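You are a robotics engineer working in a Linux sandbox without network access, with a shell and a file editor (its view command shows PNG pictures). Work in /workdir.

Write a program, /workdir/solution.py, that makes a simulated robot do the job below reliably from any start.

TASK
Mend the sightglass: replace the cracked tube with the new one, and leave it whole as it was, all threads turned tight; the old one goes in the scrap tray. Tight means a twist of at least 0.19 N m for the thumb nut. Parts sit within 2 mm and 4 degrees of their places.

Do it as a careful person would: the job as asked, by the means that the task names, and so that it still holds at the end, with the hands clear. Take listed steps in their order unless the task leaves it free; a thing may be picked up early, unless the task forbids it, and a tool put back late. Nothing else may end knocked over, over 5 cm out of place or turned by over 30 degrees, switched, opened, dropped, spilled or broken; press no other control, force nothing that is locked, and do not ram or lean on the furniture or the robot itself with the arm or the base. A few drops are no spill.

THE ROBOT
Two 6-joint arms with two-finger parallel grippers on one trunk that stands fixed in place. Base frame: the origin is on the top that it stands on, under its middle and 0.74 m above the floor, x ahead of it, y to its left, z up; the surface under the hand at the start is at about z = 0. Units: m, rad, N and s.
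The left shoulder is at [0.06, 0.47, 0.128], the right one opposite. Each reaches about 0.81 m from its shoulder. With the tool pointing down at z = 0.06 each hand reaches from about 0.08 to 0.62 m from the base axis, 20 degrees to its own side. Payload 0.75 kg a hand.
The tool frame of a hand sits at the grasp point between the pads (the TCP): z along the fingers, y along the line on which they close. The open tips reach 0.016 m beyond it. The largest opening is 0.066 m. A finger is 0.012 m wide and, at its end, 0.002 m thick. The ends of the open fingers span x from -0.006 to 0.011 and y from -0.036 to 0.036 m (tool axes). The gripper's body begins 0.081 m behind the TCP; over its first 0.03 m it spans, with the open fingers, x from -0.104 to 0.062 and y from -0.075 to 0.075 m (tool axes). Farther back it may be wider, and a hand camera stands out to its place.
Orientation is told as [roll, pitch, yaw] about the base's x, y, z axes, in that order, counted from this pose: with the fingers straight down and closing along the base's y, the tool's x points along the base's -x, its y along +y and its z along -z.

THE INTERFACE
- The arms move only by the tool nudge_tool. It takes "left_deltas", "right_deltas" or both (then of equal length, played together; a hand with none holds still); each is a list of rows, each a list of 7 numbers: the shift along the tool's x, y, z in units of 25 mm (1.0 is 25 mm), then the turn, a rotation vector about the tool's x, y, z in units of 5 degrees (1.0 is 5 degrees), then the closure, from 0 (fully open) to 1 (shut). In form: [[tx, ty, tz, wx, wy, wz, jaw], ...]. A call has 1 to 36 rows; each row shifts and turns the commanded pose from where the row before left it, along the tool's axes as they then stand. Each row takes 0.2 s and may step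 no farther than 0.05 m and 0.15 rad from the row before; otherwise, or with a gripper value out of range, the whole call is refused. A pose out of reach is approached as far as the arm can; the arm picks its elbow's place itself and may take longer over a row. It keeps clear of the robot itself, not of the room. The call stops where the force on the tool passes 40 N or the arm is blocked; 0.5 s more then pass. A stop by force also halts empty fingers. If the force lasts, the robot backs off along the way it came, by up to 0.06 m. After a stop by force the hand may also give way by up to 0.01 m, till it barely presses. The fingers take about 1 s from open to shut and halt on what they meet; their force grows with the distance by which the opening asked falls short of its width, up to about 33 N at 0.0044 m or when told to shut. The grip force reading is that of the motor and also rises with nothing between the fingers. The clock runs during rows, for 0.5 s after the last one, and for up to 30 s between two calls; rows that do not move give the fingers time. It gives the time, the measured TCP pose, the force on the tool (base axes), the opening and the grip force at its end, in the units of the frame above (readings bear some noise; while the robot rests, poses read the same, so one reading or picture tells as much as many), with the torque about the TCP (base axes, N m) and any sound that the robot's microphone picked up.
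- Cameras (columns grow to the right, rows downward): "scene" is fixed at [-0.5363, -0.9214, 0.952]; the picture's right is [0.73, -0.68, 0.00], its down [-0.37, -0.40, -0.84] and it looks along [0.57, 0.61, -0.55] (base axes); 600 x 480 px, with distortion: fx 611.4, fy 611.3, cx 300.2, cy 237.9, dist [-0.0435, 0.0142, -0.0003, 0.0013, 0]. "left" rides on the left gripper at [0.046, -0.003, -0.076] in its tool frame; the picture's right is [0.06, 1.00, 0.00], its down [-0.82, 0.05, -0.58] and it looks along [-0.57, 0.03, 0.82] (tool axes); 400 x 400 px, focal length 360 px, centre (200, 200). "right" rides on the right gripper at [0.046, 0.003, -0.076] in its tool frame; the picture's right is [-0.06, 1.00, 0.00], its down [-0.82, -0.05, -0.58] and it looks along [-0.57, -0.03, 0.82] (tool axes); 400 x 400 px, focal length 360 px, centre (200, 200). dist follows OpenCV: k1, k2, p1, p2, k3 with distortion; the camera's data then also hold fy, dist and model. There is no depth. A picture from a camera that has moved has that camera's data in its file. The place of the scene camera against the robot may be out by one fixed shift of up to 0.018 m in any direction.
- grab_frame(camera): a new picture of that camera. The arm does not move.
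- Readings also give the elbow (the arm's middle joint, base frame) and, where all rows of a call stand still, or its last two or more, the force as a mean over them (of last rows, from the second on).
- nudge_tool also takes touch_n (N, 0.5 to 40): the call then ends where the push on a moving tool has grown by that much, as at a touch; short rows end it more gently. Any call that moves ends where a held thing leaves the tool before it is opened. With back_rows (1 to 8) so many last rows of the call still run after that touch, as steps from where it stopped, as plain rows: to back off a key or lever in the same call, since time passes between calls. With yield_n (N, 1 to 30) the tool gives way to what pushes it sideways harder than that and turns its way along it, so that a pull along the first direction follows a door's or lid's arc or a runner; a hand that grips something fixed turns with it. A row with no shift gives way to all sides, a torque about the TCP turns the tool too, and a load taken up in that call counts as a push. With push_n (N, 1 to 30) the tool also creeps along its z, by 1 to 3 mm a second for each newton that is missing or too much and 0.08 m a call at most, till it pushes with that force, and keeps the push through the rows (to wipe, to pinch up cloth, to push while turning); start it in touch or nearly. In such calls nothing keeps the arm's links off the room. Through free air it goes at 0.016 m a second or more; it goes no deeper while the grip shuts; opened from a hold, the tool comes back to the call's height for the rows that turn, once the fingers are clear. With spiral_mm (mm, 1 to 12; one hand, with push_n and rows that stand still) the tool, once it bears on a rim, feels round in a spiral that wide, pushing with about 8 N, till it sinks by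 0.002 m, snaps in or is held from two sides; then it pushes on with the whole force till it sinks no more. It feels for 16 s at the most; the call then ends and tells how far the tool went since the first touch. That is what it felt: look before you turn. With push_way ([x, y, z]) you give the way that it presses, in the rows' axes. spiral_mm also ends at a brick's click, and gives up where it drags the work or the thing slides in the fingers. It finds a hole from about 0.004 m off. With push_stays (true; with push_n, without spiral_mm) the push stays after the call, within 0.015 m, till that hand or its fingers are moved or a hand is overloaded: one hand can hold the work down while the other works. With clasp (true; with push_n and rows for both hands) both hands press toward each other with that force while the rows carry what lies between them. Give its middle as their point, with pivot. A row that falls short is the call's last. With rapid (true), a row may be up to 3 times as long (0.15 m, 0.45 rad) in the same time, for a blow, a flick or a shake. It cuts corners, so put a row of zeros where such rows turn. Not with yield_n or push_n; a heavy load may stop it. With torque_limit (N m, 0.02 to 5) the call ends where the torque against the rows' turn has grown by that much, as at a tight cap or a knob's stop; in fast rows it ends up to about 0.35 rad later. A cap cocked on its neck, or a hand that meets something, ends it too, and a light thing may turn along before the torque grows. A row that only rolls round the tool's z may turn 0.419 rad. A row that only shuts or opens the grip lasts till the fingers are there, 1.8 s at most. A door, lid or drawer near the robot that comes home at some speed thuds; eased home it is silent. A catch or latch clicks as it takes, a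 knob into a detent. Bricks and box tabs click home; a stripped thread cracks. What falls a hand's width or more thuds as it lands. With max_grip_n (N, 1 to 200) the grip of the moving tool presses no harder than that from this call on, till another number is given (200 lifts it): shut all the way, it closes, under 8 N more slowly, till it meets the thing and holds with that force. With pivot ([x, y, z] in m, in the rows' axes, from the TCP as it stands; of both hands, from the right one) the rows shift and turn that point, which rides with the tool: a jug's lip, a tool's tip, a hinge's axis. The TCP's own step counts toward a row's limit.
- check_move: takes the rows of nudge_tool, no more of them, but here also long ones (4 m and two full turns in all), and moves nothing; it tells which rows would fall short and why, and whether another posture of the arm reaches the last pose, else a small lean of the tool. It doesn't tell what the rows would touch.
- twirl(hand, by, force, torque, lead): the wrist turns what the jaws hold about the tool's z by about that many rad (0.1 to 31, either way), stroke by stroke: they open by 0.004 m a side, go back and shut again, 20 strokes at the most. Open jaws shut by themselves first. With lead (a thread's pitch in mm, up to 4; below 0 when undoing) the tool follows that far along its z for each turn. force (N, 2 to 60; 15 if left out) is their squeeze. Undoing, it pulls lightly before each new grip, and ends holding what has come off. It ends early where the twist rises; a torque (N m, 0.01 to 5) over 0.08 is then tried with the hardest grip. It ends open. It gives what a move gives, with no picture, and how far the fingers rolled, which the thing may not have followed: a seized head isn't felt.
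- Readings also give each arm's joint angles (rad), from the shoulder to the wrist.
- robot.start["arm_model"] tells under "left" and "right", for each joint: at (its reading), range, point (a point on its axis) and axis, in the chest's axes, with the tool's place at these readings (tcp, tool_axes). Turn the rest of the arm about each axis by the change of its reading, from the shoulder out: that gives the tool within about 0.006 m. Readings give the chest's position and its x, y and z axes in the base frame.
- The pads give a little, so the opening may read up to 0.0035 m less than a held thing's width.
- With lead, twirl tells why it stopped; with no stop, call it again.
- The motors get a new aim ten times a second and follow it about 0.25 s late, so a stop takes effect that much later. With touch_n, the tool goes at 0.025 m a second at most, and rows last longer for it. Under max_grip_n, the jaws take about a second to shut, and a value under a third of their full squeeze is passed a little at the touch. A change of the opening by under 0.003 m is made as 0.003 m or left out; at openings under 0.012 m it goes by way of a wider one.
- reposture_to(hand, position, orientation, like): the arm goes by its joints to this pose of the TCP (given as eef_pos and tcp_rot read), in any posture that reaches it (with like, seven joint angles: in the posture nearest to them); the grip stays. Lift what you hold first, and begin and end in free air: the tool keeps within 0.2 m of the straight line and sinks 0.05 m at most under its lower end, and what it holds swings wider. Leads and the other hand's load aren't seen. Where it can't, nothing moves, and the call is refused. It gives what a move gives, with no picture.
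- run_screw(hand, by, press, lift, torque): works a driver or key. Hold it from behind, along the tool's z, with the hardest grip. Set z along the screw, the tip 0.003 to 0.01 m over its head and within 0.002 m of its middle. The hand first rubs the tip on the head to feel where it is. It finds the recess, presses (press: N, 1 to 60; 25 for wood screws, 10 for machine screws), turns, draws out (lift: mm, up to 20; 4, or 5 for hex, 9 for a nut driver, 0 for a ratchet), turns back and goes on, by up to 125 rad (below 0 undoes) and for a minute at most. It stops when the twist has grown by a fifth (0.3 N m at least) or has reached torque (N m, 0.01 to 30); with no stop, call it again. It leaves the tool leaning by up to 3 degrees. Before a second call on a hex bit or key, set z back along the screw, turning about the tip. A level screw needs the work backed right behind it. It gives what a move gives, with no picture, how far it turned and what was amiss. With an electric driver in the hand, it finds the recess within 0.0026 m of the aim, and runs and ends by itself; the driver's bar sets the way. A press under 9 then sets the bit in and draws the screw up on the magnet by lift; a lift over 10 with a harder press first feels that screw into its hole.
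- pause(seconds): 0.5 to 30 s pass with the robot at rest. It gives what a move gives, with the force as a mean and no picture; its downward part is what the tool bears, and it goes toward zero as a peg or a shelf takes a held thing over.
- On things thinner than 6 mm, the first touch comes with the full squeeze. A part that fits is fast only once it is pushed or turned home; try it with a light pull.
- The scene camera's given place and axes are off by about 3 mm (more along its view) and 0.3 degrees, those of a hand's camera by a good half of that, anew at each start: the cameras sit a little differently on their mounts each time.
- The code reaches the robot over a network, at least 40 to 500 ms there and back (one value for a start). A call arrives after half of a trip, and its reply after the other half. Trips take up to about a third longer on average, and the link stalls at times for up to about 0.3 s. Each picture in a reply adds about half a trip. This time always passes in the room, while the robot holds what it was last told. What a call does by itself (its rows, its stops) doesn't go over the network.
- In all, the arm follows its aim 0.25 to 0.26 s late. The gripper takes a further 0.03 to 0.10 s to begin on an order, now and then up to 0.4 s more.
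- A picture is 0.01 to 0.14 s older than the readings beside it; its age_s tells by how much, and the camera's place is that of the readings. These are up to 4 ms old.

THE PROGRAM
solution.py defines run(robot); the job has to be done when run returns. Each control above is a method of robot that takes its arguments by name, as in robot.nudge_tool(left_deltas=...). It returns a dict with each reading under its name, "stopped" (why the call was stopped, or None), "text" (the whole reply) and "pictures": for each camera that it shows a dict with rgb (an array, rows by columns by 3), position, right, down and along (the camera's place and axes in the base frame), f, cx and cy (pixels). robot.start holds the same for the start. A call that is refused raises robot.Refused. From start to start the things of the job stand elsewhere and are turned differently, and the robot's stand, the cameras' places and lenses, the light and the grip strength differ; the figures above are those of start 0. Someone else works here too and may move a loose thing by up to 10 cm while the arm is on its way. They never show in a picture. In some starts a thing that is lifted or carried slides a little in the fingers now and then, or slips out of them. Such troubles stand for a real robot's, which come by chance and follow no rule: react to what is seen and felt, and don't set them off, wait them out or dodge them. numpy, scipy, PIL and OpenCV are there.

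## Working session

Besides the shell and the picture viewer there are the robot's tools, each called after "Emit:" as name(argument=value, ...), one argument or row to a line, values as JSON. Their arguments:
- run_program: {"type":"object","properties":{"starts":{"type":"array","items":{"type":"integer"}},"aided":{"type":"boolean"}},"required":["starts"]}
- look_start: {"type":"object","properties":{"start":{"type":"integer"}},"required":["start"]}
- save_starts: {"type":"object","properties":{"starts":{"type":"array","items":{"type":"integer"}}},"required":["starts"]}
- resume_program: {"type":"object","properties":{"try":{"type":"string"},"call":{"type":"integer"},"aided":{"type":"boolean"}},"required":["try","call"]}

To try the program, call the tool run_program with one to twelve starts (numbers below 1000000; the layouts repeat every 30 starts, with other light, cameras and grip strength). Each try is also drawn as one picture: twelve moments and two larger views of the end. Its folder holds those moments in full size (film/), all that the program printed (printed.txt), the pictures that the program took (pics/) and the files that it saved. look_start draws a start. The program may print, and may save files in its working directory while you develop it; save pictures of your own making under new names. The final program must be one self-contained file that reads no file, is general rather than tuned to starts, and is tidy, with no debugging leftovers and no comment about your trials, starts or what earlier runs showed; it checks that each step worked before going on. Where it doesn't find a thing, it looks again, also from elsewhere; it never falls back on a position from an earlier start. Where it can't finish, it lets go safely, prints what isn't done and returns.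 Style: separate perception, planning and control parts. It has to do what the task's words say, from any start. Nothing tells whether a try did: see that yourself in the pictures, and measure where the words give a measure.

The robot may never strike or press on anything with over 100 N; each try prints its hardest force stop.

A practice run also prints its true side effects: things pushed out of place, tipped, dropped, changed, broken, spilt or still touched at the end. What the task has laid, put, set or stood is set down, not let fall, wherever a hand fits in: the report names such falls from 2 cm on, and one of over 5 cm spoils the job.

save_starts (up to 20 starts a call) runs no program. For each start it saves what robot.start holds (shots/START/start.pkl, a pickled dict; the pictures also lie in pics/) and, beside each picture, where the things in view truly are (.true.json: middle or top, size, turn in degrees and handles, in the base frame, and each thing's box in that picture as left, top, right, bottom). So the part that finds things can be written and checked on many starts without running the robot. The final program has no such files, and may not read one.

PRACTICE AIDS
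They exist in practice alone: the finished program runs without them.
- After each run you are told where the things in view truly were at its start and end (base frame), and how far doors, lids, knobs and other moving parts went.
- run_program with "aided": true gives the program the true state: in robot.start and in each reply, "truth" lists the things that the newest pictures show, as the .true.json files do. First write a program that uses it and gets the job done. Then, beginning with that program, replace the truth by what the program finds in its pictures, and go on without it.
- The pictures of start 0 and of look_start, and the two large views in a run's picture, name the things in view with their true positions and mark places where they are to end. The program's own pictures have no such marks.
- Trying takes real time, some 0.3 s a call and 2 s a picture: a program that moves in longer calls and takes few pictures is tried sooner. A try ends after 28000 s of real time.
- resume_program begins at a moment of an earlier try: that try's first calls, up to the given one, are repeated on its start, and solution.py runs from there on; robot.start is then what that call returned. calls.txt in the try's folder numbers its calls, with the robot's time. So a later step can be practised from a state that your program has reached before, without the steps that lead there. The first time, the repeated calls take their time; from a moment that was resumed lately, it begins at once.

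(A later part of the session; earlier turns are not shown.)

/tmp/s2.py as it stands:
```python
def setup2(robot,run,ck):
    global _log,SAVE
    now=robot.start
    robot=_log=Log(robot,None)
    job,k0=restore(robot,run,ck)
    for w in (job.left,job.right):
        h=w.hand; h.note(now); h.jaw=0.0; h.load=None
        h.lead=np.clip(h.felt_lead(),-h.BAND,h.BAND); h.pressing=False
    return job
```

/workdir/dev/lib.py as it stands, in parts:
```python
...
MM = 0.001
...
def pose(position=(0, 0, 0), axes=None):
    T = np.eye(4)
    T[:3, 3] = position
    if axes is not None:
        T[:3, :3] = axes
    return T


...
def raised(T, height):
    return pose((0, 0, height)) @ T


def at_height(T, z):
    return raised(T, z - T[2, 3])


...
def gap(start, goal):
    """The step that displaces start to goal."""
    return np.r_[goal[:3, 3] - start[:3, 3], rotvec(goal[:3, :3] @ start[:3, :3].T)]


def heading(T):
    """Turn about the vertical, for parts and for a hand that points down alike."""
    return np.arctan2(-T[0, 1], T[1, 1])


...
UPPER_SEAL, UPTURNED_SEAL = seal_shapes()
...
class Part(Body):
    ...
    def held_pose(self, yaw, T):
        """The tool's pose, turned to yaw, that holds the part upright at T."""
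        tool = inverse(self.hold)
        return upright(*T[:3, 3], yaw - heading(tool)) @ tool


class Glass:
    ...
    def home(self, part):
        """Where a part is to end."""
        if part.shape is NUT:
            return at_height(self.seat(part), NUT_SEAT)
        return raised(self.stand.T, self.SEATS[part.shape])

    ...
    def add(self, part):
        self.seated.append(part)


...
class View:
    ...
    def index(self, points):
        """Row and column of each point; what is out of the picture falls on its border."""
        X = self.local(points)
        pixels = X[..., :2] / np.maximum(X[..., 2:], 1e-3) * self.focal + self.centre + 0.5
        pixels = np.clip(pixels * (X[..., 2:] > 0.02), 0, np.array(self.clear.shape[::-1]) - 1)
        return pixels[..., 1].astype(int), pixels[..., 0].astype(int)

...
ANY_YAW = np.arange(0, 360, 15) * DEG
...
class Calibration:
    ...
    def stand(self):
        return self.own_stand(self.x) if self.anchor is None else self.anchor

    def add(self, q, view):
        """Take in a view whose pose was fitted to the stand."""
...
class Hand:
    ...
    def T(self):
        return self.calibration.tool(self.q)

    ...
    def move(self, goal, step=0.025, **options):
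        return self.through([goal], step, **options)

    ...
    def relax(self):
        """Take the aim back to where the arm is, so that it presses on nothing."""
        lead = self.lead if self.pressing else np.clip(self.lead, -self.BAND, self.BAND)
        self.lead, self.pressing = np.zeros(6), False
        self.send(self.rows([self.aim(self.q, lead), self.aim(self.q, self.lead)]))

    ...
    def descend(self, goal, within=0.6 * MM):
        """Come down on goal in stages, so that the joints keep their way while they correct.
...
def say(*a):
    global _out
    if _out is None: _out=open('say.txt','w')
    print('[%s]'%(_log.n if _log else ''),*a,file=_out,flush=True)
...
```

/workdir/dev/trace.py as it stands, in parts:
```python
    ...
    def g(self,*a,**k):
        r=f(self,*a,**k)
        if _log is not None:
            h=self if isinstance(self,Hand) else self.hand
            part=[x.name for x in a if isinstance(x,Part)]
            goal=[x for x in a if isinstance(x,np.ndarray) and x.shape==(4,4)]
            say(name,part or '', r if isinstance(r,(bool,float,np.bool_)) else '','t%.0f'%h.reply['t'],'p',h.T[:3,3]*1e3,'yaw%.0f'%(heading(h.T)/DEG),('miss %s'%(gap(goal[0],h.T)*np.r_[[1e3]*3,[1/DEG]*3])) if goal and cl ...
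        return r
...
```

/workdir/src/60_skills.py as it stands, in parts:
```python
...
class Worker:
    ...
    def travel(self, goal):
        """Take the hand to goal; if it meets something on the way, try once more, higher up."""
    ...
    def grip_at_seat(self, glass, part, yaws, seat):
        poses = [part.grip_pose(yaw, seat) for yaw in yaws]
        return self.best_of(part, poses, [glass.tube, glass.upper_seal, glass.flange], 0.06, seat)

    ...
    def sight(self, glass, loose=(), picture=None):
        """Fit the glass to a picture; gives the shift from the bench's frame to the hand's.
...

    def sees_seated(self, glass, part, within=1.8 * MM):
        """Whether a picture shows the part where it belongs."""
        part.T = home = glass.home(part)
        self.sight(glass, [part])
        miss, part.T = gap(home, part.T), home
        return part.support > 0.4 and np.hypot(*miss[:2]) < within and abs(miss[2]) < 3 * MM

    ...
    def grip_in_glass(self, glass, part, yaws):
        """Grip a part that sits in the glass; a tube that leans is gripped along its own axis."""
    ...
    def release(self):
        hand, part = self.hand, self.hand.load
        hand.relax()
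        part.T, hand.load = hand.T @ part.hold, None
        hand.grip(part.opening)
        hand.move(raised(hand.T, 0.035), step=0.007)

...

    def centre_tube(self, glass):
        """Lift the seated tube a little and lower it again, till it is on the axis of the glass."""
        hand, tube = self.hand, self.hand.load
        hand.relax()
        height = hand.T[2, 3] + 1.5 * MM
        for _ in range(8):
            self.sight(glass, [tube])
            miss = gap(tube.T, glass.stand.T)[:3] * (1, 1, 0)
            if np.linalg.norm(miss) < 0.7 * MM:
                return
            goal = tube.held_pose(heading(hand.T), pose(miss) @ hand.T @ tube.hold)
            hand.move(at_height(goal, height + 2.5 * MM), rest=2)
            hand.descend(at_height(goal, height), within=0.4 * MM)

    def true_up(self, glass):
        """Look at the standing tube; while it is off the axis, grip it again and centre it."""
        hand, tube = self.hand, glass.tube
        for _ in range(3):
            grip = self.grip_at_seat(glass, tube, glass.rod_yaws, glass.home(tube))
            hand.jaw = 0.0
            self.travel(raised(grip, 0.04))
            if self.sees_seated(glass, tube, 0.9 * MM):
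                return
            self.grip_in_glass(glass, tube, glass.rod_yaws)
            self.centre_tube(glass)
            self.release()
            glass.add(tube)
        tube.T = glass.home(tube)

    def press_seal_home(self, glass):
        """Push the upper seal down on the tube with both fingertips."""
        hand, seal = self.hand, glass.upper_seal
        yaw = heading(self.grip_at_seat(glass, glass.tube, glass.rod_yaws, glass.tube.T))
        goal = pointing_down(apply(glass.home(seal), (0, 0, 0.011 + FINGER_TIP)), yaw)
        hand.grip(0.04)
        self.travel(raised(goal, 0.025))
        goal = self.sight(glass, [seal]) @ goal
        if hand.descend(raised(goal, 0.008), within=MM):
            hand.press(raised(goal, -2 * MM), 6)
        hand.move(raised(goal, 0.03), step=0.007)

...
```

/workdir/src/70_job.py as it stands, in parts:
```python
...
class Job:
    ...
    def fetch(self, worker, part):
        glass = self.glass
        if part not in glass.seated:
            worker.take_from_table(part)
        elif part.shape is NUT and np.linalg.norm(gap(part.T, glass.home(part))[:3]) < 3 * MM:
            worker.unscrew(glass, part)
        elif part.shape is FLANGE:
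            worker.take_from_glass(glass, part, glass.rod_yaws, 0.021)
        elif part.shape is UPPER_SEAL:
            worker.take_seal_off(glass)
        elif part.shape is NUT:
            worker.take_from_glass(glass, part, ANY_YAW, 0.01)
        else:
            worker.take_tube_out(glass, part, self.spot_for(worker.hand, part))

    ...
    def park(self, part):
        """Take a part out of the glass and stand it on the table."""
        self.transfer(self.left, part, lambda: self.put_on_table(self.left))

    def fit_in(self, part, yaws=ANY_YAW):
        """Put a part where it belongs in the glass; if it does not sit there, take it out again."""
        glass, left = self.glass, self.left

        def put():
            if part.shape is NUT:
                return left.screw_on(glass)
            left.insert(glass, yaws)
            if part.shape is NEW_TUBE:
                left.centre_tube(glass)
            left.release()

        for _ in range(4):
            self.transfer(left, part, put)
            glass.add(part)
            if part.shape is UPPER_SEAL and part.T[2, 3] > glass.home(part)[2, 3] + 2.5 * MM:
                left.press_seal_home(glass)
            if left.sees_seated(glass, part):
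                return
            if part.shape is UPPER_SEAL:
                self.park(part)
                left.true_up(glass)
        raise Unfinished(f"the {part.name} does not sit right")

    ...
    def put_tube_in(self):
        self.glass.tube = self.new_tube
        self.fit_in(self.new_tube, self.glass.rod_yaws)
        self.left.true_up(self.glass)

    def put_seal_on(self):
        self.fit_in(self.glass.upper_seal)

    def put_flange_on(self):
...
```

```bash
cd /workdir; sed -n 120,377p src/50_arm.py
```

```text
    BAND = np.array([2.5, 17.0, 6.5, 2.5, 4.5, 4.0]) * MM
    SLACK = np.array([0.6, 1.5, 1.0, 2.0, 2.0, 3.0]) * MM
    SAG = np.array([0.0, 8.0, 0.0, 0.0, 0.0, 0.0]) * MM
    STIFFNESS = np.array([80.0, 85.0, 130.0, 15.0, 35.0, 10.0])
    DRAG = 4.0
    TORQUE_BIAS = np.array([0.0, 0.4, 0.15, 0.0, 0.0, 0.0])

    def __init__(self, robot, side):
        self.robot, self.side = robot, side
        start = robot.start
        self.chain = Chain(start["arm_model"][side], np.array(start["chest position"]))
        self.jaw = 0.0
        self.note(start)
        self.lead = np.zeros(6)
        self.pressing = False
        self.load = None
        picture = start["pictures"][side]
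        self.given_mount = inverse(self.read_pose()) @ camera_pose(picture)
        self.calibration = Calibration(self.chain, self.given_mount)

    # ---- readings

    def note(self, reply):
        self.reply = reply
        q = np.array(self.reading("joint angles"))[self.chain.used]
        finer = self.chain.solve(self.read_pose(), q)
        self.q = finer if finer is not None and np.abs(finer - q).max() < 0.02 else q
        return reply

    def reading(self, name):
        return self.reply[f"{self.side}_{name}"]

    def read_pose(self):
        R = Rotation.from_euler("xyz", self.reading("tcp_rot")).as_matrix()
        return pose(self.reading("eef_pos"), R @ FINGERS_DOWN)

    @property
    def T(self):
        return self.calibration.tool(self.q)

    @property
    def opening(self):
        return self.reading("width")

    @property
    def force(self):
        return self.reply.get(f"{self.side}_mean force", self.reading("contact_force"))

    def hull(self):
        """Points on the hand, and on its load or where its fingers are bound for, in tool axes."""
        if self.load:
            return np.r_[hand_hull(self.opening), apply(self.load.hold, self.load.shape.hull())]
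        return np.r_[hand_hull(self.opening), hand_hull((1 - self.jaw) * JAW_TRAVEL)]

    def felt_lead(self):
        """How far each joint's aim leads it, judged by the motors' torque."""
        _, axes, points = self.chain.frames(self.q)
        torque = np.r_[np.cross(axes[:3], points[4] - points[:3]) @ self.force,
                       axes[3:] @ self.reading("ft_torque")]
        return (self.TORQUE_BIAS - torque) / self.STIFFNESS

    # ---- pictures

    def picture(self):
        return self.robot.grab_frame(camera=self.side)["pictures"][self.side]

    def view(self, picture=None, spread=None):
        view = View(picture or self.picture(), self.calibration.camera(self.q), spread)
        view.mask_fingers(self.T, self.opening)
        if self.load:
            self.load.T = self.T @ self.load.hold
        return view

    def find_mount(self, picture):
        """Learn the camera's seat on the hand from the fingers in a picture."""
        view = View(picture, self.given_mount, spread(1.6 * MM, 0.17 * DEG))
        fingers = [Body(fingers_shape(self.opening), np.eye(4))]
        align_roughly(view, fingers, view, 30, scales=(0.94, 0.97, 1.0, 1.03, 1.06))
        fit([view], fingers, anchors={view: self.given_mount})
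        self.calibration.mount = view.T
        return fingers[0].support

    # ---- motion

    def joints_for(self, goal, q=None):
        return self.chain.solve(goal, self.q if q is None else q, self.calibration.tool)

    def aim(self, q, lead):
        return self.chain.forward(q + lead - self.SAG)

    def rows(self, aims):
        rows = []
        for a, b in zip(aims, aims[1:]):
            step = inverse(a) @ b
            rows.append([*(step[:3, 3] / 0.025).tolist(),
                         *(rotvec(step[:3, :3]) / (5 * DEG)).tolist(), float(self.jaw)])
        return rows

    def send(self, rows, **options):
        """Play rows; False if they were stopped or fell short."""
        reply = self.note(self.robot.nudge_tool(**{f"{self.side}_deltas": rows}, **options))
        done = not reply["stopped"] and "out of reach" not in reply["text"]
        if not done:
            self.lead, self.pressing = self.felt_lead(), False
        load = self.load
        if load and (self.opening < load.widths[0] / 3 or "left the tool" in reply["text"]):
            self.load = None
            raise Dropped
        return done

    def still(self, count):
        return [[0, 0, 0, 0, 0, 0, self.jaw]] * count

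    def follow(self, path, rest=0, **options):
        """Go through joint positions, one for each row; False if the move was stopped."""
        q, lead = self.q, self.lead if self.pressing else np.clip(self.lead, -self.BAND, self.BAND)
        self.pressing = False
        needed = np.abs(np.array(path) - q).max(0) > self.SLACK
        aims = [self.aim(q, lead)]
        for target in path:
            lead = np.where(needed, np.sign(target - q) * self.BAND, lead - (target - q))
            q = target
            last, step = aims[-1], gap(aims[-1], self.aim(q, lead))
            n = int(max(np.linalg.norm(step[:3]) / 0.049, np.linalg.norm(step[3:]) / 0.149)) + 1
            aims += [displaced(last, step * (k + 1) / n) for k in range(n)]
        rows = self.rows(aims) + self.still(rest)
        for k in range(0, len(rows), 36):
            if not self.send(rows[k:k + 36], **options):
                return False
        self.lead = lead + q - self.q
        return True

    def bearing(self, T):
        return np.arctan2(*(T[:2, 3] - self.chain.points[0, :2])[::-1])

    def radius(self, T):
        return np.linalg.norm(T[:2, 3] - self.chain.points[0, :2])

    def roll_at(self, T):
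        """How far the last joint has turned the hand at T, about the vertical."""
        offset = self.chain.roll_sense * self.calibration.roll_offset()
        return wrapped(heading(T) - self.bearing(T) - offset)

    def stations(self, start, goal, step, turn):
        """Poses from start to goal, round the arm's base and the way that the wrist can turn."""
        base = self.chain.points[0] * (1, 1, 0)
        swing = wrapped(self.bearing(goal) - self.bearing(start))
        spin = self.roll_at(goal) - self.roll_at(start)
        swung = pose(base, rot((0, 0, -swing))) @ pose(-base) @ goal
        way = gap(start, displaced(swung, np.r_[0, 0, 0, 0, 0, -spin]))
        length = np.hypot(np.linalg.norm(way[:3]), swing * self.radius(start))
        angle = np.hypot(spin + swing, np.linalg.norm(way[3:]))
        n = int(np.ceil(max(length / step, angle / turn, 1)))
        return [pose(base, rot((0, 0, swing * f))) @ pose(-base)
                @ displaced(displaced(start, way * f), np.r_[0, 0, 0, 0, 0, spin * f])
                for f in np.arange(1, n + 1) / n]

    def drawn_in(self, T, radius):
        """T, brought toward the arm's base till it is no farther out than radius."""
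        return pose(min(0, radius - self.radius(T)) * direction(self.bearing(T))) @ T

    def path(self, goals, step=0.025):
        """Joint positions, one for each row, that lead through the goals; None if out of reach."""
        start, q, path = self.T, self.q, []
        for goal in goals:
            for T in self.stations(start, goal, step, 0.131):
                q = self.joints_for(T, q)
                if q is None:
                    return None
                path.append(q)
            start = goal
        return path

    def through(self, goals, step=0.025, **options):
        path = self.path(goals, step)
        if path is None:
            raise Unreachable(f"the {self.side} hand cannot reach that far")
        return self.follow(path, **options)

    def move(self, goal, step=0.025, **options):
        return self.through([goal], step, **options)

    def reaches(self, T, spare):
        """Whether the tool can stand at T with that angle to spare in every joint."""
        chain = self.chain
        q = self.joints_for(T, np.r_[chain.swing_sense * self.bearing(T), 0.0, 1.5, 0.0, 1.64,
                                     chain.roll_sense * self.roll_at(T)])
        return q is not None and np.all(np.minimum(q - chain.low, chain.high - q) > spare)

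    def objections(self, path):
        """What the robot has against a path: it will not let the arm meet the robot itself."""
        path = path[::-len(path) // 35][::-1]
        aims = [self.aim(self.q, self.lead)] + [self.aim(q, 0) for q in path]
        try:
            text = self.robot.check_move(**{f"{self.side}_deltas": self.rows(aims)})["text"]
        except self.robot.Refused:
            return True
        return "short" in text

    def keeps_clear(self, T, margin):
        """Whether the tool can go down to T, and by margin beyond, without meeting the robot."""
        above = [self.drawn_in(at_height(end, max(0.2, T[2, 3])), 0.28) for end in (self.T, T)]
        beyond = raised(self.drawn_in(T, self.radius(T) - margin / 2), -margin)
        path = self.path([*above, at_height(T, above[1][2, 3]), T, beyond], 0.05)
        return path is not None and not self.objections(path)

    def relax(self):
        """Take the aim back to where the arm is, so that it presses on nothing."""
        lead = self.lead if self.pressing else np.clip(self.lead, -self.BAND, self.BAND)
        self.lead, self.pressing = np.zeros(6), False
        self.send(self.rows([self.aim(self.q, lead), self.aim(self.q, self.lead)]))

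    def roll(self, angle, step=0.415, rest=0, **options):
        """Turn the last joint to angle; False if the turn was stopped."""
        by = angle - self.q[5]
        n = int(np.ceil(abs(by) / step))
        rows = [[0, 0, 0, 0, 0, float(-by / n / (5 * DEG)), self.jaw]] * n
        return self.send(self.still(1) + rows + self.still(rest), **options)

    def descend(self, goal, within=0.6 * MM):
        """Come down on goal in stages, so that the joints keep their way while they correct.

        False if something is in the way.
        """
        stages = [raised(goal, height * MM) for height in (14, 7, 3)]
        for stage in [T for T in stages if T[2, 3] < self.T[2, 3] - MM] + [goal]:
            if not self.move(stage, step=0.008, rest=3) or self.push() > 12:
                return False
        for _ in range(5):
            miss = gap(self.T, goal)
            level = abs(miss[2]) < 1.2 * MM
            if level and np.linalg.norm(miss[:2]) < within:
                break
            aim = at_height(goal, self.T[2, 3]) if level else goal
            if not self.move(aim, rest=3) or self.push() > 12:
                return False
        return True

    def push(self):
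        """The force with which the hand bears down, once it has been moving down."""
        return self.force[2] - self.DRAG

    def press(self, goal, force, step=1.5 * MM):
        """Go down in short steps till the hand bears force (True) or is at goal (False)."""
        z = self.T[2, 3]
        while self.T[2, 3] > goal[2, 3] and z > goal[2, 3] - 8 * MM:
            z -= step
            self.move(at_height(goal, z), rest=2)
            self.pressing = True
            if self.push() > force:
                return True
        return False

    def grip(self, opening, **options):
        self.jaw = float(np.clip(1 - opening / JAW_TRAVEL, 0, 1))
        self.send([[0, 0, 0, 0, 0, 0, self.jaw]] * 2, **options)
        return self.opening
```

```bash
cd /workdir; python3 - <<'E'
import re
p='src/60_skills.py'; s=open(p).read()
old=s[s.index('    def centre_tube(self, glass):'):s.index('    def press_seal_home')]
new='''    def centre_tube(self, glass):
        """Lift the seated tube a little and lower it again, till it is on the axis of the glass.

        The hand holds the tube itself or the upper seal that sits on it.
        """
        hand, load, tube = self.hand, self.hand.load, glass.tube
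        hand.relax()
        height = hand.T[2, 3] + (1.5 * MM if load is tube else 0)
        for _ in range(8):
            self.sight(glass, [tube])
            miss = gap(tube.T, glass.stand.T)[:3] * (1, 1, 0)
            if np.linalg.norm(miss) < 0.7 * MM:
                return
            goal = load.held_pose(heading(hand.T), pose(miss) @ hand.T @ load.hold)
            tube.T = pose(miss) @ tube.T
            hand.move(at_height(goal, height + 2.5 * MM), rest=2)
            hand.descend(at_height(goal, height), within=0.4 * MM)

    def true_up(self, glass, part, yaws, within):
        """Look at the tube or its upper seal; while that is off the axis, grip and centre it."""
        for _ in range(3):
            grip = self.grip_at_seat(glass, part, yaws, glass.home(part))
            self.hand.jaw = 0.0
            self.travel(raised(grip, 0.04))
            if self.sees_seated(glass, part, within):
                return
            self.grip_in_glass(glass, part, yaws)
            self.centre_tube(glass)
            self.release()
            glass.add(part)
        part.T = glass.home(part)

'''
s=s.replace(old,new); open(p,'w').write(s)
p='src/70_job.py'; s=open(p).read()
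s=s.replace('''    def fit_in(self, part, yaws=ANY_YAW):''','''    def fit_in(self, part, yaws=ANY_YAW, within=1.8 * MM):''')
s=s.replace('''            if left.sees_seated(glass, part):
                return
            if part.shape is UPPER_SEAL:
                self.park(part)
                left.true_up(glass)
''','''            if left.sees_seated(glass, part, within):
                return
''')
s=s.replace('''        self.glass.tube = self.new_tube
        self.fit_in(self.new_tube, self.glass.rod_yaws)
        self.left.true_up(self.glass)
''','''        glass = self.glass
        glass.tube = self.new_tube
        self.fit_in(glass.tube, glass.rod_yaws)
        self.left.true_up(glass, glass.tube, glass.rod_yaws, 0.9 * MM)
''')
s=s.replace('''        self.fit_in(self.glass.upper_seal)
''','''        glass = self.glass
        self.fit_in(glass.upper_seal, within=5 * MM)
        self.left.true_up(glass, glass.upper_seal, ANY_YAW, 1.6 * MM)
''')
open(p,'w').write(s)
p='src/60_skills.py'; s=open(p).read()
s=s.replace("def sees_seated(self, glass, part, within=1.8 * MM):","def sees_seated(self, glass, part, within):")
open(p,'w').write(s)
E
cat > /tmp/e4.py <<'E'
def run(robot):
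    job=setup2(robot,'163_start365',423); g=job.glass; left=job.left; seal=g.upper_seal
    g.add(seal); left.hand.jaw=1-.04/.066
    print(left.sees_seated(g,seal,5*MM)); left.true_up(g,seal,ANY_YAW,1.6*MM)
    say('===== again'); left.true_up(g,seal,ANY_YAW,0.3*MM)
    for s in (job.put_flange_on,):
        say('=====',s.__name__); s()
    print(''.join(l[:170].rstrip()+'\n' for l in open('say.txt') if 'FAILED' in l or 'NOTE' in l or '====' in l or 'CENTRE' in l or 'grasp' in l or '!!' in l))
E
./build.sh dev/trace.py /tmp/s2.py /tmp/e4.py
```

```text
(no output)
```

Emit:
resume_program(
  try="162_start365",
  call=483,
  aided=true,
)

```text
start 365: the program ran to its end; ended at 1132 s after 189 calls; force stops 0; side effects: none; picture: runs/174_start365/film.png
truly, at the start (base frame, m): new tube middle [0.015, 0.102, 0.038], turned 33.0 degrees; top flange middle [0.17, 0.11, 0.152], turned -90.0 degrees; thumb nut middle [0.214, 0.11, 0.164], turned -90.0 degrees; thumb nut middle [0.148, 0.148, 0.164], turned -90.0 degrees; thumb nut middle [0.148, 0.072, 0.164], turned -90.0 degrees; cracked tube middle [0.17, 0.11, 0.099], turned -90.0 degrees; scrap tray top [0.198, -0.226, 0.004], turned -66.0 degrees; leaflet middle [0.453, 0.317, 0.133], turned -81.0 degrees; scrap tray middle [0.198, -0.226, 0.02], turned -66.0 degrees
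truly, at the end (base frame, m): rubber seal middle [0.169, 0.11, 0.063], turned -90.0 degrees; new tube middle [0.168, 0.109, 0.099], turned 23.0 degrees; rubber seal middle [0.169, 0.11, 0.134], turned -70.0 degrees; top flange middle [0.169, 0.11, 0.152], turned -90.0 degrees; thumb nut middle [-0.026, 0.191, 0.018], turned -46.0 degrees; thumb nut middle [-0.046, 0.272, 0.018], turned -51.0 degrees; thumb nut middle [0.273, 0.384, 0.018], turned 43.0 degrees; cracked tube middle [0.307, -0.008, 0.038], turned -75.0 degrees; scrap tray top [0.198, -0.226, 0.004], turned -66.0 degrees; can bell middle [-0.1, 0.09, 0.015], turned -77.0 degrees; leaflet middle [0.453, 0.317, 0.133], turned -81.0 degrees; scrap tray middle [0.198, -0.226, 0.02], turned -66.0 degrees
 Fz-1 TRUE [0.171, 0.109] foot 0.061 tilt 0
[465] CENTRE centre_tube new tube [ 0.84 -1.07 62.28] 0.76/132 handz 154.5 Fz5 TRUE [0.17, 0.109] foot 0.061 tilt 0
[468] CENTRE centre_tube new tube [ 0.7  -0.89 62.52] 0.76/133 handz 155.2 Fz2 TRUE [0.17, 0.109] foot 0.061 tilt 1
[476] CENTRE centre_tube new tube [ 0.78 -0.73 62.51] 0.79/132 handz 154.9 Fz3 TRUE [0.17, 0.109] foot 0.061 tilt 1
[482] CENTRE centre_tube new tube [ 0.25 -0.43 62.83] 0.75/148 handz 155.4 Fz8 TRUE [0.169, 0.11] foot 0.061 tilt 2
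[489] CENTRE sees_seated upper seal [ -1.5   -0.03 129.68] 0.84/196 handz 192.8 Fz-2 TRUE [0.169, 0.11] foot 0.129 tilt 180
[489] ===== again
[493] CENTRE sees_seated upper seal [ -1.55   0.02 129.93] 0.83/196 handz 193.0 Fz0 TRUE [0.169, 0.11] foot 0.129 tilt 180
[493] NOTE seated upper seal False 0.83 TRUE [0.169, 0.11] foot 0.129 tilt 180
[506] grasp ['upper seal'] True t984 p [170.33  87.74 150.72] yaw-150  w6.4 Fz-1 Tz0.01 TRUE [0.168, 0.111] foot 0.129 tilt 178
[508] CENTRE centre_tube new tube [ 0.11  0.06 62.64] 0.77/149 handz 150.8 Fz0 TRUE [0.169, 0.11] foot 0.061 tilt 1
[515] CENTRE sees_seated upper seal [ -1.98   0.07 129.36] 0.82/197 handz 191.0 Fz-4 TRUE [0.168, 0.11] foot 0.129 tilt 180
[515] NOTE seated upper seal False 0.82 TRUE [0.168, 0.11] foot 0.129 tilt 180
[525] grasp ['upper seal'] True t1007 p [170.17  87.16 151.09] yaw-150  w6.6 Fz2 Tz-0.01 TRUE [0.168, 0.11] foot 0.129 tilt 178
[527] CENTRE centre_tube new tube [-0.43  0.39 62.72] 0.77/150 handz 151.0 Fz-3 TRUE [0.169, 0.11] foot 0.061 tilt 0
[534] CENTRE sees_seated upper seal [ -1.9    0.73 129.33] 0.83/196 handz 192.6 Fz-4 TRUE [0.168, 0.111] foot 0.129 tilt 180
[534] NOTE seated upper seal False 0.83 TRUE [0.168, 0.111] foot 0.129 tilt 180
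[544] grasp ['upper seal'] True t1030 p [170.28  87.65 150.27] yaw-150  w6.4 Fz2 Tz0.00 TRUE [0.169, 0.111] foot 0.129 tilt 178
[546] CENTRE centre_tube new tube [-0.79  0.84 62.44] 0.76/146 handz 150.4 Fz-2 TRUE [0.169, 0.111] foot 0.061 tilt 0
[554] CENTRE centre_tube new tube [-0.76  0.63 62.54] 0.77/146 handz 150.8 Fz0 TRUE [0.169, 0.111] foot 0.061 tilt 0
[562] CENTRE centre_tube new tube [-0.46 -0.35 62.76] 0.76/143 handz 151.1 Fz-2 TRUE [0.17, 0.11] foot 0.061 tilt 1
[565] ===== put_flange_on
[577] grasp ['top flange'] True t1081 p [189.77 289.21  36.39] yaw-0  w48.2 Fz1 Tz0.00 TRUE [0.193, 0.292] foot 0.0 tilt 0
[612] CENTRE sees_seated top flange [ -0.39   0.19 136.94] 0.81/242 handz 210.7 Fz-4 TRUE [0.169, 0.11] foot 0.135 tilt 1
```

```bash
cd /workdir; cut -c1-200 runs/174_start365/say.txt | grep -v '^\[[0-9]*\]   hold' | head -120
```

```text
[424]   fit sight b:0.69/255 new_tub:0.53/161 upper_s:0.81/202 view[ 0.31 -0.07 -0.04 -0.02 -0.01 -0.01] body[ 0.88 -2.36 -0.19 -0.05  0.04 -0.  ]
[424] CENTRE sees_seated upper seal [  0.88  -2.36 128.81] 0.81/202 handz 184.8 Fz-5 TRUE [0.171, 0.108] foot 0.129 tilt 180
[424]  seated upper seal True 0.81 TRUE [0.171, 0.108] foot 0.129 tilt 180
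[428]   fit sight b:0.75/178 new_tub:0.61/105 upper_s:0.84/199 view[ 0.22  0.1   0.02 -0.06  0.03  0.07] body[ 0.59 -2.15  0.27  0.06  0.09 -0.  ]
[428] CENTRE sees_seated upper seal [  0.59  -2.15 129.27] 0.84/199 handz 193.8 Fz-3 TRUE [0.171, 0.108] foot 0.129 tilt 180
[428] NOTE seated upper seal False 0.84 TRUE [0.171, 0.108] foot 0.129 tilt 180
[432]   fit sight b:0.74/185 new_tub:0.57/89 upper_s:0.83/177 view[ 0.33  0.11 -0.09 -0.05  0.06  0.04] body[ 0.66 -2.22  0.15  0.01  0.02 -0.  ]
[442] descend  True t900 p [172.79  82.69 154.4 ] yaw-150 miss [ 0.05 -1.64  2.23 -0.31 -0.25  0.12] w22.4 Fz0 Tz0.01 
[443] grasp ['upper seal'] True t901 p [172.69  82.79 154.4 ] yaw-150  w6.2 Fz1 Tz0.01 TRUE [0.171, 0.106] foot 0.129 tilt 178
[445]   fit sight b:0.73/114 new_tub:0.75/114 view[-0.03 -0.18 -0.2  -0.12  0.05  0.01] body[ 0.73 -1.8   0.66  0.7  -0.02 -0.  ]
[445] CENTRE centre_tube new tube [ 0.73 -1.8  61.66] 0.75/114 handz 154.4 Fz4 TRUE [0.171, 0.107] foot 0.061 tilt 2
[450] descend  True t911 p [172.37  84.18 154.4 ] yaw-150 miss [ 0.35  0.11  0.01  0.17  0.01 -0.05] w5.9 Fz10 Tz0.03 TRUE [0.171, 0.107] foot 0.129 tilt 178
[451]   fit sight b:0.74/127 new_tub:0.75/117 view[-0.06 -0.36  0.   -0.06  0.04 -0.  ] body[ 0.74 -1.53  0.35  0.15 -0.13  0.  ]
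[451] CENTRE centre_tube new tube [ 0.74 -1.53 62.01] 0.75/117 handz 154.4 Fz9 TRUE [0.171, 0.108] foot 0.061 tilt 1
[458] descend  True t922 p [171.77  85.76 155.19] yaw-150 miss [ 0.15 -0.01  0.8  -0.29  0.03  0.12] w5.9 Fz-1 Tz-0.02 TRUE [0.17, 0.108] foot 0.129 tilt 178
[459]   fit sight b:0.72/134 new_tub:0.78/128 view[ 0.3  -0.47  0.15  0.03  0.02  0.02] body[ 1.1  -1.2   0.35 -0.31 -0.14 -0.  ]
[459] CENTRE centre_tube new tube [ 1.1  -1.2  62.36] 0.78/128 handz 155.2 Fz-1 TRUE [0.171, 0.109] foot 0.061 tilt 0
[464] descend  True t931 p [171.06  86.77 154.48] yaw-150 miss [ 0.39 -0.07  0.09 -0.03  0.03  0.01] w5.9 Fz5 Tz-0.05 TRUE [0.169, 0.109] foot 0.129 tilt 178
[465]   fit sight b:0.71/139 new_tub:0.76/132 view[ 0.22 -0.34  0.12 -0.05  0.01  0.  ] body[ 0.84 -1.07 -0.08 -0.2  -0.07  0.  ]
[465] CENTRE centre_tube new tube [ 0.84 -1.07 62.28] 0.76/132 handz 154.5 Fz5 TRUE [0.17, 0.109] foot 0.061 tilt 0
[467] descend  True t934 p [170.05  87.68 155.18] yaw-150 miss [-0.15 -0.16  0.79 -0.18  0.08 -0.06] w5.9 Fz1 Tz-0.03 TRUE [0.168, 0.11] foot 0.13 tilt 178
[468]   fit sight b:0.74/137 new_tub:0.76/133 view[ 0.09 -0.47  0.19 -0.01  0.09  0.01] body[ 0.7  -0.89  0.24 -0.51 -0.75 -0.  ]
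[468] CENTRE centre_tube new tube [ 0.7  -0.89 62.52] 0.76/133 handz 155.2 Fz2 TRUE [0.17, 0.109] foot 0.061 tilt 1
[475] descend  True t946 p [170.05  87.61 154.94] yaw-150 miss [ 0.73 -0.87  0.54 -0.08 -0.13 -0.23] w5.9 Fz2 Tz0.01 TRUE [0.168, 0.11] foot 0.129 tilt 178
[476]   fit sight b:0.74/138 new_tub:0.79/132 view[ 0.12 -0.39  0.26 -0.    0.03  0.01] body[ 0.78 -0.73 -0.01 -0.03 -0.13  0.  ]
[476] CENTRE centre_tube new tube [ 0.78 -0.73 62.51] 0.79/132 handz 154.9 Fz3 TRUE [0.17, 0.109] foot 0.061 tilt 1
[481] descend  True t954 p [168.94  88.31 155.45] yaw-150 miss [-0.38  0.01  1.06 -0.14 -0.02 -0.12] w5.9 Fz7 Tz0.01 TRUE [0.167, 0.111] foot 0.129 tilt 178
[482]   fit sight b:0.76/128 new_tub:0.75/148 view[ 0.18 -0.39  0.23 -0.01  0.02 -0.01] body[ 0.25 -0.43  0.32 -0.24 -0.23  0.  ]
[482] CENTRE centre_tube new tube [ 0.25 -0.43 62.83] 0.75/148 handz 155.4 Fz8 TRUE [0.169, 0.11] foot 0.061 tilt 2
[485] release   t959 p [166.91  89.25 186.51] yaw-150  w22.0 Fz-5 Tz0.00 
[489]   fit sight b:0.75/182 new_tub:0.71/104 upper_s:0.84/196 view[ 0.   -0.33  0.59  0.   -0.03  0.04] body[-1.5  -0.03  0.68  0.01  0.06 -0.  ]
[489] CENTRE sees_seated upper seal [ -1.5   -0.03 129.68] 0.84/196 handz 192.8 Fz-2 TRUE [0.169, 0.11] foot 0.129 tilt 180
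[489]  seated upper seal True 0.84 TRUE [0.169, 0.11] foot 0.129 tilt 180
[489] ===== again
[493]   fit sight b:0.75/183 new_tub:0.76/111 upper_s:0.83/196 view[-0.06 -0.22  0.85 -0.03 -0.03  0.02] body[-1.55  0.02  0.93 -0.03  0.11 -0.  ]
[493] CENTRE sees_seated upper seal [ -1.55   0.02 129.93] 0.83/196 handz 193.0 Fz0 TRUE [0.169, 0.11] foot 0.129 tilt 180
[493] NOTE seated upper seal False 0.83 TRUE [0.169, 0.11] foot 0.129 tilt 180
[497]   fit sight b:0.73/197 new_tub:0.73/92 upper_s:0.84/178 view[-0.01 -0.03  0.52 -0.06  0.01 -0.  ] body[-1.41 -0.01  0.72 -0.   -0.01 -0.  ]
[505] descend  True t982 p [170.56  86.75 152.51] yaw-150 miss [-0.35  0.07  0.33 -0.05  0.    0.15] w22.4 Fz-0 Tz-0.03 
[506] grasp ['upper seal'] True t984 p [170.33  87.74 150.72] yaw-150  w6.4 Fz-1 Tz0.01 TRUE [0.168, 0.111] foot 0.129 tilt 178
[508]   fit sight b:0.76/137 new_tub:0.77/149 view[ 0.05 -0.31  0.16 -0.02  0.01  0.04] body[-0.15  0.49 -0.19  0.52  0.19  0.  ]
[508] CENTRE centre_tube new tube [ 0.11  0.06 62.64] 0.77/149 handz 150.8 Fz0 TRUE [0.169, 0.11] foot 0.061 tilt 1
[511] release   t990 p [170.34  87.5  186.22] yaw-150  w22.2 Fz-5 Tz0.02 
[515]   fit sight b:0.76/185 new_tub:0.78/128 upper_s:0.82/197 view[ 0.1  -0.3   0.55 -0.04 -0.04  0.02] body[-1.98  0.07  0.36 -0.    0.06 -0.  ]
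[515] CENTRE sees_seated upper seal [ -1.98   0.07 129.36] 0.82/197 handz 191.0 Fz-4 TRUE [0.168, 0.11] foot 0.129 tilt 180
[515] NOTE seated upper seal False 0.82 TRUE [0.168, 0.11] foot 0.129 tilt 180
[519]   fit sight b:0.72/195 new_tub:0.76/95 upper_s:0.83/177 view[ 0.16 -0.14  0.04 -0.05 -0.03 -0.06] body[-1.85  0.05  0.28  0.01 -0.03 -0.  ]
[524] descend  True t1005 p [169.66  86.88 151.39] yaw-150 miss [-0.51  0.1  -0.88  0.13 -0.1  -0.07] w21.6 Fz2 Tz0.04 
[525] grasp ['upper seal'] True t1007 p [170.17  87.16 151.09] yaw-150  w6.6 Fz2 Tz-0.01 TRUE [0.168, 0.11] foot 0.129 tilt 178
[527]   fit sight b:0.75/136 new_tub:0.77/150 view[ 0.01 -0.31  0.3   0.03  0.04  0.01] body[-0.54  0.33  0.07  0.3   0.24 -0.  ]
[527] CENTRE centre_tube new tube [-0.43  0.39 62.72] 0.77/150 handz 151.0 Fz-3 TRUE [0.169, 0.11] foot 0.061 tilt 0
[530] release   t1013 p [169.54  87.53 186.59] yaw-150  w22.4 Fz-4 Tz0.03 
[534]   fit sight b:0.75/186 new_tub:0.79/122 upper_s:0.83/196 view[ 0.39 -0.15  0.41 -0.01 -0.04 -0.01] body[-1.9   0.73  0.33 -0.01  0.02  0.  ]
[534] CENTRE sees_seated upper seal [ -1.9    0.73 129.33] 0.83/196 handz 192.6 Fz-4 TRUE [0.168, 0.111] foot 0.129 tilt 180
[534] NOTE seated upper seal False 0.83 TRUE [0.168, 0.111] foot 0.129 tilt 180
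[538]   fit sight b:0.73/198 new_tub:0.79/105 upper_s:0.83/178 view[ 0.49 -0.11  0.1  -0.07 -0.03 -0.03] body[-1.9   0.73  0.22 -0.02 -0.01  0.  ]
[543] descend  True t1028 p [169.96  87.94 151.3 ] yaw-150 miss [ 0.14  0.43 -0.84 -0.    0.02  0.11] w22.4 Fz4 Tz0.04 
[544] grasp ['upper seal'] True t1030 p [170.28  87.65 150.27] yaw-150  w6.4 Fz2 Tz0.00 TRUE [0.169, 0.111] foot 0.129 tilt 178
[546]   fit sight b:0.73/137 new_tub:0.76/146 view[ 0.24 -0.11  0.35  0.09  0.01 -0.01] body[-0.35  0.46 -0.28  0.02  0.5   0.  ]
[546] CENTRE centre_tube new tube [-0.79  0.84 62.44] 0.76/146 handz 150.4 Fz-2 TRUE [0.169, 0.111] foot 0.061 tilt 0
[553] descend  True t1043 p [170.54  88.56 150.76] yaw-150 miss [-0.28  1.2   0.38  0.42  0.02 -0.18] w6.4 Fz2 Tz0.00 TRUE [0.169, 0.111] foot 0.129 tilt 178
[554]   fit sight b:0.75/138 new_tub:0.77/146 view[ 0.12 -0.47  0.01 -0.01  0.02  0.05] body[-0.76  0.63  0.1  -0.11  0.31  0.  ]
[554] CENTRE centre_tube new tube [-0.76  0.63 62.54] 0.77/146 handz 150.8 Fz0 TRUE [0.169, 0.111] foot 0.061 tilt 0
[561] descend  True t1054 p [171.87  87.96 151.14] yaw-150 miss [ 0.57 -0.12  0.76  0.05 -0.17 -0.12] w6.4 Fz-2 Tz0.02 TRUE [0.17, 0.11] foot 0.13 tilt 178
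[562]   fit sight b:0.71/142 new_tub:0.76/143 view[-0.21 -0.62  0.14 -0.01  0.02 -0.02] body[-0.46 -0.35  0.23 -0.07  0.48 -0.  ]
[562] CENTRE centre_tube new tube [-0.46 -0.35 62.76] 0.76/143 handz 151.1 Fz-2 TRUE [0.17, 0.11] foot 0.061 tilt 1
[565] release   t1059 p [170.23  89.42 186.74] yaw-150  w22.2 Fz-5 Tz0.00 
[565] ===== put_flange_on
[569]   fit find_on_table b:0.86/218 body[ 0.15 -0.15  0.18 -0.02 -0.1  -0.  ]
[569]   fit find_on_table b:0.86/218 body[ 0.03 -0.   -0.02 -0.02 -0.07 -0.07]
[569]   fit find_on_table b:0.27/251 body[-0.19  0.33 -0.1   0.    0.   -0.  ]
[569]   fit find_on_table b:0.28/257 body[ 0.31 -0.22 -0.3   0.01 -0.01 -0.11]
[569]   fit find_on_table b:0.32/216 body[ 1.04 -1.61 -0.31 -0.02  0.03 -0.  ]
[569]   fit find_on_table b:0.31/222 body[ 0.4   0.14 -0.37 -0.01  0.01 -0.21]
[569] locate ['top flange'] True t1066 p [191.98 286.72 113.34] yaw-0  w65.8 Fz2 Tz-0.03 TRUE [0.193, 0.293] foot 0.0 tilt 0
[576] descend  True t1080 p [189.91 288.65  36.38] yaw-0 miss [ 0.26 -0.32  0.22 -0.02  0.07 -0.24] w65.8 Fz2 Tz0.01 
[577] grasp ['top flange'] True t1081 p [189.77 289.21  36.39] yaw-0  w48.2 Fz1 Tz0.00 TRUE [0.193, 0.292] foot 0.0 tilt 0
[582]   fit find_hold b:0.73/266 body[-0.49 -0.06 -0.31  0.   -0.07 -0.01]
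[582]   fit find_hold b:0.73/266 body[-0.49 -0.06  0.68  0.   -0.07 -0.01]
[582]   fit find_hold b:0.73/266 body[ 1.47 -0.06 -2.28  0.    1.89 -0.  ]
[582]   fit find_hold b:0.73/266 body[-2.45 -0.06  3.68  0.   -2.04 -0.01]
[582]   fit sight b:0.62/24 new_tub:0.49/18 upper_s:0.72/58 view[ 0.93  0.22  0.38  0.04 -0.13  0.04]
[589] descend  True t1100 p [162.49 106.06 193.9 ] yaw-0 miss [-0.41 -0.34  0.47  0.15 -0.02 -0.04] w48.2 Fz-7 Tz-0.01 TRUE [0.168, 0.11] foot 0.158 tilt 0
[608] press  True t1127 p [163.08 105.98 171.37] yaw-0 miss [ 0.18 -0.41  2.94 -0.15 -0.22 -0.12] w48.2 Fz14 Tz-0.03 TRUE [0.169, 0.109] foot 0.135 tilt 1
[608] insert   t1127 p [163.08 105.98 171.37] yaw-0  w48.2 Fz14 Tz-0.03 TRUE [0.169, 0.109] foot 0.135 tilt 1
[611] release   t1131 p [162.2  106.82 210.74] yaw-0  w66.0 Fz-4 Tz0.00 
[612]   fit sight b:0.50/74 new_tub:0.75/55 upper_s:0.85/46 top_fla:0.81/242 view[ 0.06  0.45  1.3   0.05 -0.26  0.03] body[-0.39  0.19  0.94  0.04 -0.74  0.  ]
[612] CENTRE sees_seated top flange [ -0.39   0.19 136.94] 0.81/242 handz 210.7 Fz-4 TRUE [0.169, 0.11] foot 0.135 tilt 1
[612]  seated top flange True 0.81 TRUE [0.169, 0.11] foot 0.135 tilt 1
```

```bash
cd /workdir; python3 - <<'E'
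p='src/60_skills.py'; s=open(p).read()
old=s[s.index('    def centre_tube(self, glass):'):s.index('    def true_up')]
new='''    def centre_load(self, glass):
        """Lift a seated part a little and lower it again, till it is on the axis of the glass."""
        hand, part = self.hand, self.hand.load
        hand.relax()
        height = hand.T[2, 3] + (1.5 * MM if part.shape in TUBES else 0)
        for _ in range(8):
            self.sight(glass, [part])
            miss = gap(part.T, glass.stand.T)[:3] * (1, 1, 0)
            if np.linalg.norm(miss) < 0.7 * MM:
                return
            goal = part.held_pose(heading(hand.T), pose(miss) @ hand.T @ part.hold)
            hand.move(at_height(goal, height + 2.5 * MM), rest=2)
            hand.descend(at_height(goal, height), within=0.4 * MM)

'''
s=s.replace(old,new).replace('centre_tube','centre_load'); open(p,'w').write(s)
E
sed -i 's/centre_tube/centre_load/g' src/70_job.py dev/trace.py
cat > /tmp/e4.py <<'E'
def run(robot):
    job=setup2(robot,'163_start365',423); g=job.glass; left=job.left; seal=g.upper_seal
    g.add(seal); left.hand.jaw=1-.04/.066
    print(left.sees_seated(g,seal,5*MM)); left.true_up(g,seal,ANY_YAW,1.6*MM)
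    say('TRUE tube',[(t['name'],t['centre']) for t in _log.truth if 'seal' in t['name'] or 'new' in t['name']])
    for s in (job.put_flange_on,):
        say('=====',s.__name__); s()
    say('TRUE tube',[(t['name'],t['centre']) for t in _log.truth if 'seal' in t['name'] or 'new' in t['name']])
    print(''.join(l[:170].rstrip()+'\n' for l in open('say.txt') if 'FAILED' in l or 'TRUE tube' in l or '====' in l or 'CENTRE' in l or 'grasp' in l or '!!' in l))
E
./build.sh dev/trace.py /tmp/s2.py /tmp/e4.py
```

```text
(no output)
```

Emit:
resume_program(
  try="162_start365",
  call=483,
  aided=true,
)

```text
start 365: the program ran to its end; ended at 985 s after 77 calls; force stops 0; side effects: none; picture: runs/175_start365/film.png
truly, at the start (base frame, m): new tube middle [0.015, 0.102, 0.038], turned 33.0 degrees; top flange middle [0.17, 0.11, 0.152], turned -90.0 degrees; thumb nut middle [0.214, 0.11, 0.164], turned -90.0 degrees; thumb nut middle [0.148, 0.148, 0.164], turned -90.0 degrees; thumb nut middle [0.148, 0.072, 0.164], turned -90.0 degrees; cracked tube middle [0.17, 0.11, 0.099], turned -90.0 degrees; scrap tray top [0.198, -0.226, 0.004], turned -66.0 degrees; leaflet middle [0.453, 0.317, 0.133], turned -81.0 degrees; scrap tray middle [0.198, -0.226, 0.02], turned -66.0 degrees
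truly, at the end (base frame, m): rubber seal middle [0.17, 0.109, 0.063], turned -91.0 degrees; new tube middle [0.17, 0.108, 0.099], turned 17.0 degrees; rubber seal middle [0.17, 0.11, 0.134], turned -75.0 degrees; top flange middle [0.17, 0.11, 0.152], turned -90.0 degrees; thumb nut middle [-0.026, 0.191, 0.018], turned -46.0 degrees; thumb nut middle [-0.046, 0.272, 0.018], turned -51.0 degrees; thumb nut middle [0.273, 0.384, 0.018], turned 43.0 degrees; cracked tube middle [0.307, -0.008, 0.038], turned -75.0 degrees; scrap tray top [0.198, -0.226, 0.004], turned -66.0 degrees; can bell middle [-0.1, 0.09, 0.015], turned -77.0 degrees; leaflet middle [0.453, 0.317, 0.133], turned -81.0 degrees; scrap tray middle [0.198, -0.226, 0.02], turned -66.0 degrees
True
[424] CENTRE sees_seated upper seal [  0.88  -2.36 128.81] 0.81/202 handz 184.8 Fz-5 TRUE [0.171, 0.108] foot 0.129 tilt 180
[428] CENTRE sees_seated upper seal [  0.59  -2.15 129.27] 0.84/199 handz 193.8 Fz-3 TRUE [0.171, 0.108] foot 0.129 tilt 180
[440] grasp ['upper seal'] True t896 p [172.61  83.05 153.14] yaw-150  w5.7 Fz1 Tz0.01 TRUE [0.171, 0.106] foot 0.129 tilt 177
[442] CENTRE centre_load upper seal [  0.86  -3.8  130.59] 0.81/148 handz 153.0 Fz2 TRUE [0.171, 0.106] foot 0.129 tilt 177
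[447] CENTRE centre_load upper seal [ -0.15  -0.18 130.85] 0.80/148 handz 153.2 Fz-0 TRUE [0.17, 0.109] foot 0.129 tilt 177
[454] CENTRE sees_seated upper seal [  0.08  -0.58 129.29] 0.84/198 handz 193.6 Fz-2 TRUE [0.17, 0.109] foot 0.129 tilt 180
[454] TRUE tube [('rubber seal', [0.17, 0.109, 0.063]), ('new tube', [0.17, 0.108, 0.099]), ('rubber seal', [0.17, 0.109, 0.134])]
[454] ===== put_flange_on
[469] grasp ['top flange'] True t940 p [187.97 290.14  35.37] yaw0  w48.0 Fz2 Tz-0.04 TRUE [0.193, 0.293] foot 0.0 tilt 0
[500] CENTRE sees_seated top flange [ -0.28   0.61 135.23] 0.81/244 handz 209.1 Fz-6 TRUE [0.17, 0.11] foot 0.136 tilt 0
[500] TRUE tube [('rubber seal', [0.17, 0.109, 0.063]), ('new tube', [0.17, 0.108, 0.099]), ('rubber seal', [0.17, 0.11, 0.134])]
```

```bash
cd /workdir; ls runs/175_start365 runs/175_start365/pics | head -30; ls runs | tail -30; ls dev
```

```text
runs/175_start365:
calls.txt
film
film.png
fits
log.pkl
pics
printed.txt
say.txt
solution.py

runs/175_start365/pics:
536_left.json
536_left.png
540_left.json
540_left.png
544_left.json
544_left.png
554_left.json
554_left.png
559_left.json
559_left.png
566_left.json
566_left.png
571_left.json
571_left.png
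587_left.json
587_left.png
614_left.json
614_left.png
168_start287
168_start288
168_start289
168_start291
168_start292
168_start360
168_start365
169_start276
169_start286
169_start287
169_start288
169_start289
169_start291
169_start292
169_start293
169_start360
169_start365
170_start276
170_start287
170_start288
170_start289
170_start291
170_start292
170_start360
170_start365
171_start360
172_start285
173_start276
174_start365
175_start365
__pycache__
after.sh
b1.pkl
baremap.py
base.py
brief.sh
bundle.py
calls.py
carry.py
cases.py
cen.sh
cling.py
devtools.py
ed.py
exp1.py
exp2.py
exp3.py
exp4.py
exp5.py
exp6.py
exp7.py
exp8.py
exp9.py
expbase.py
fl.sh
flip.py
flip2.py
flip3.py
hang.py
holds.py
layouts.py
lib.py
mode.sh
model0.py
mont.py
moved.py
nutz.py
off.py
offs.py
offs2.py
plot.py
pre224.py
relay.py
replay.py
sheet.py
slides.py
slip.py
sliptest.sh
solution_v1.py
solution_v3.py
solution_v4.py
solution_v5.py
solution_v6.py
src_v1
src_v2
src_v3
src_v4
src_v4a
src_v5
src_v6
t1.py
t2.py
t3.py
t4.py
t5.py
tight.py
topple.py
trace.py
unused.py
verdict.py
vis0.py
```

```bash
cd /workdir; python3 - <<'E'
p='src/60_skills.py'; s=open(p).read()
old=s[s.index('    def centre_load(self, glass):'):s.index('    def true_up')]
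new='''    def centre_tube(self, glass):
        """Lift the seated tube a little and lower it again, till it is on the axis of the glass.

        The hand holds the tube itself or the upper seal on it; then both count alike.
        """
        hand, load = self.hand, self.hand.load
        parts = [load] if load is glass.tube else [load, glass.tube]
        hand.relax()
        height = hand.T[2, 3] + (1.5 * MM if load is glass.tube else 0)
        for _ in range(8):
            self.sight(glass, parts)
            miss = np.mean([gap(part.T, glass.stand.T)[:3] for part in parts], 0) * (1, 1, 0)
            if np.linalg.norm(miss) < 0.7 * MM:
                return
            goal = load.held_pose(heading(hand.T), pose(miss) @ hand.T @ load.hold)
            hand.move(at_height(goal, height + 2.5 * MM), rest=2)
            hand.descend(at_height(goal, height), within=0.4 * MM)

'''
s=s.replace(old,new).replace('centre_load','centre_tube'); open(p,'w').write(s)
E
sed -i 's/centre_load/centre_tube/g' src/70_job.py dev/trace.py
./build.sh dev/trace.py /tmp/s2.py /tmp/e4.py
```

```text
(no output)
```

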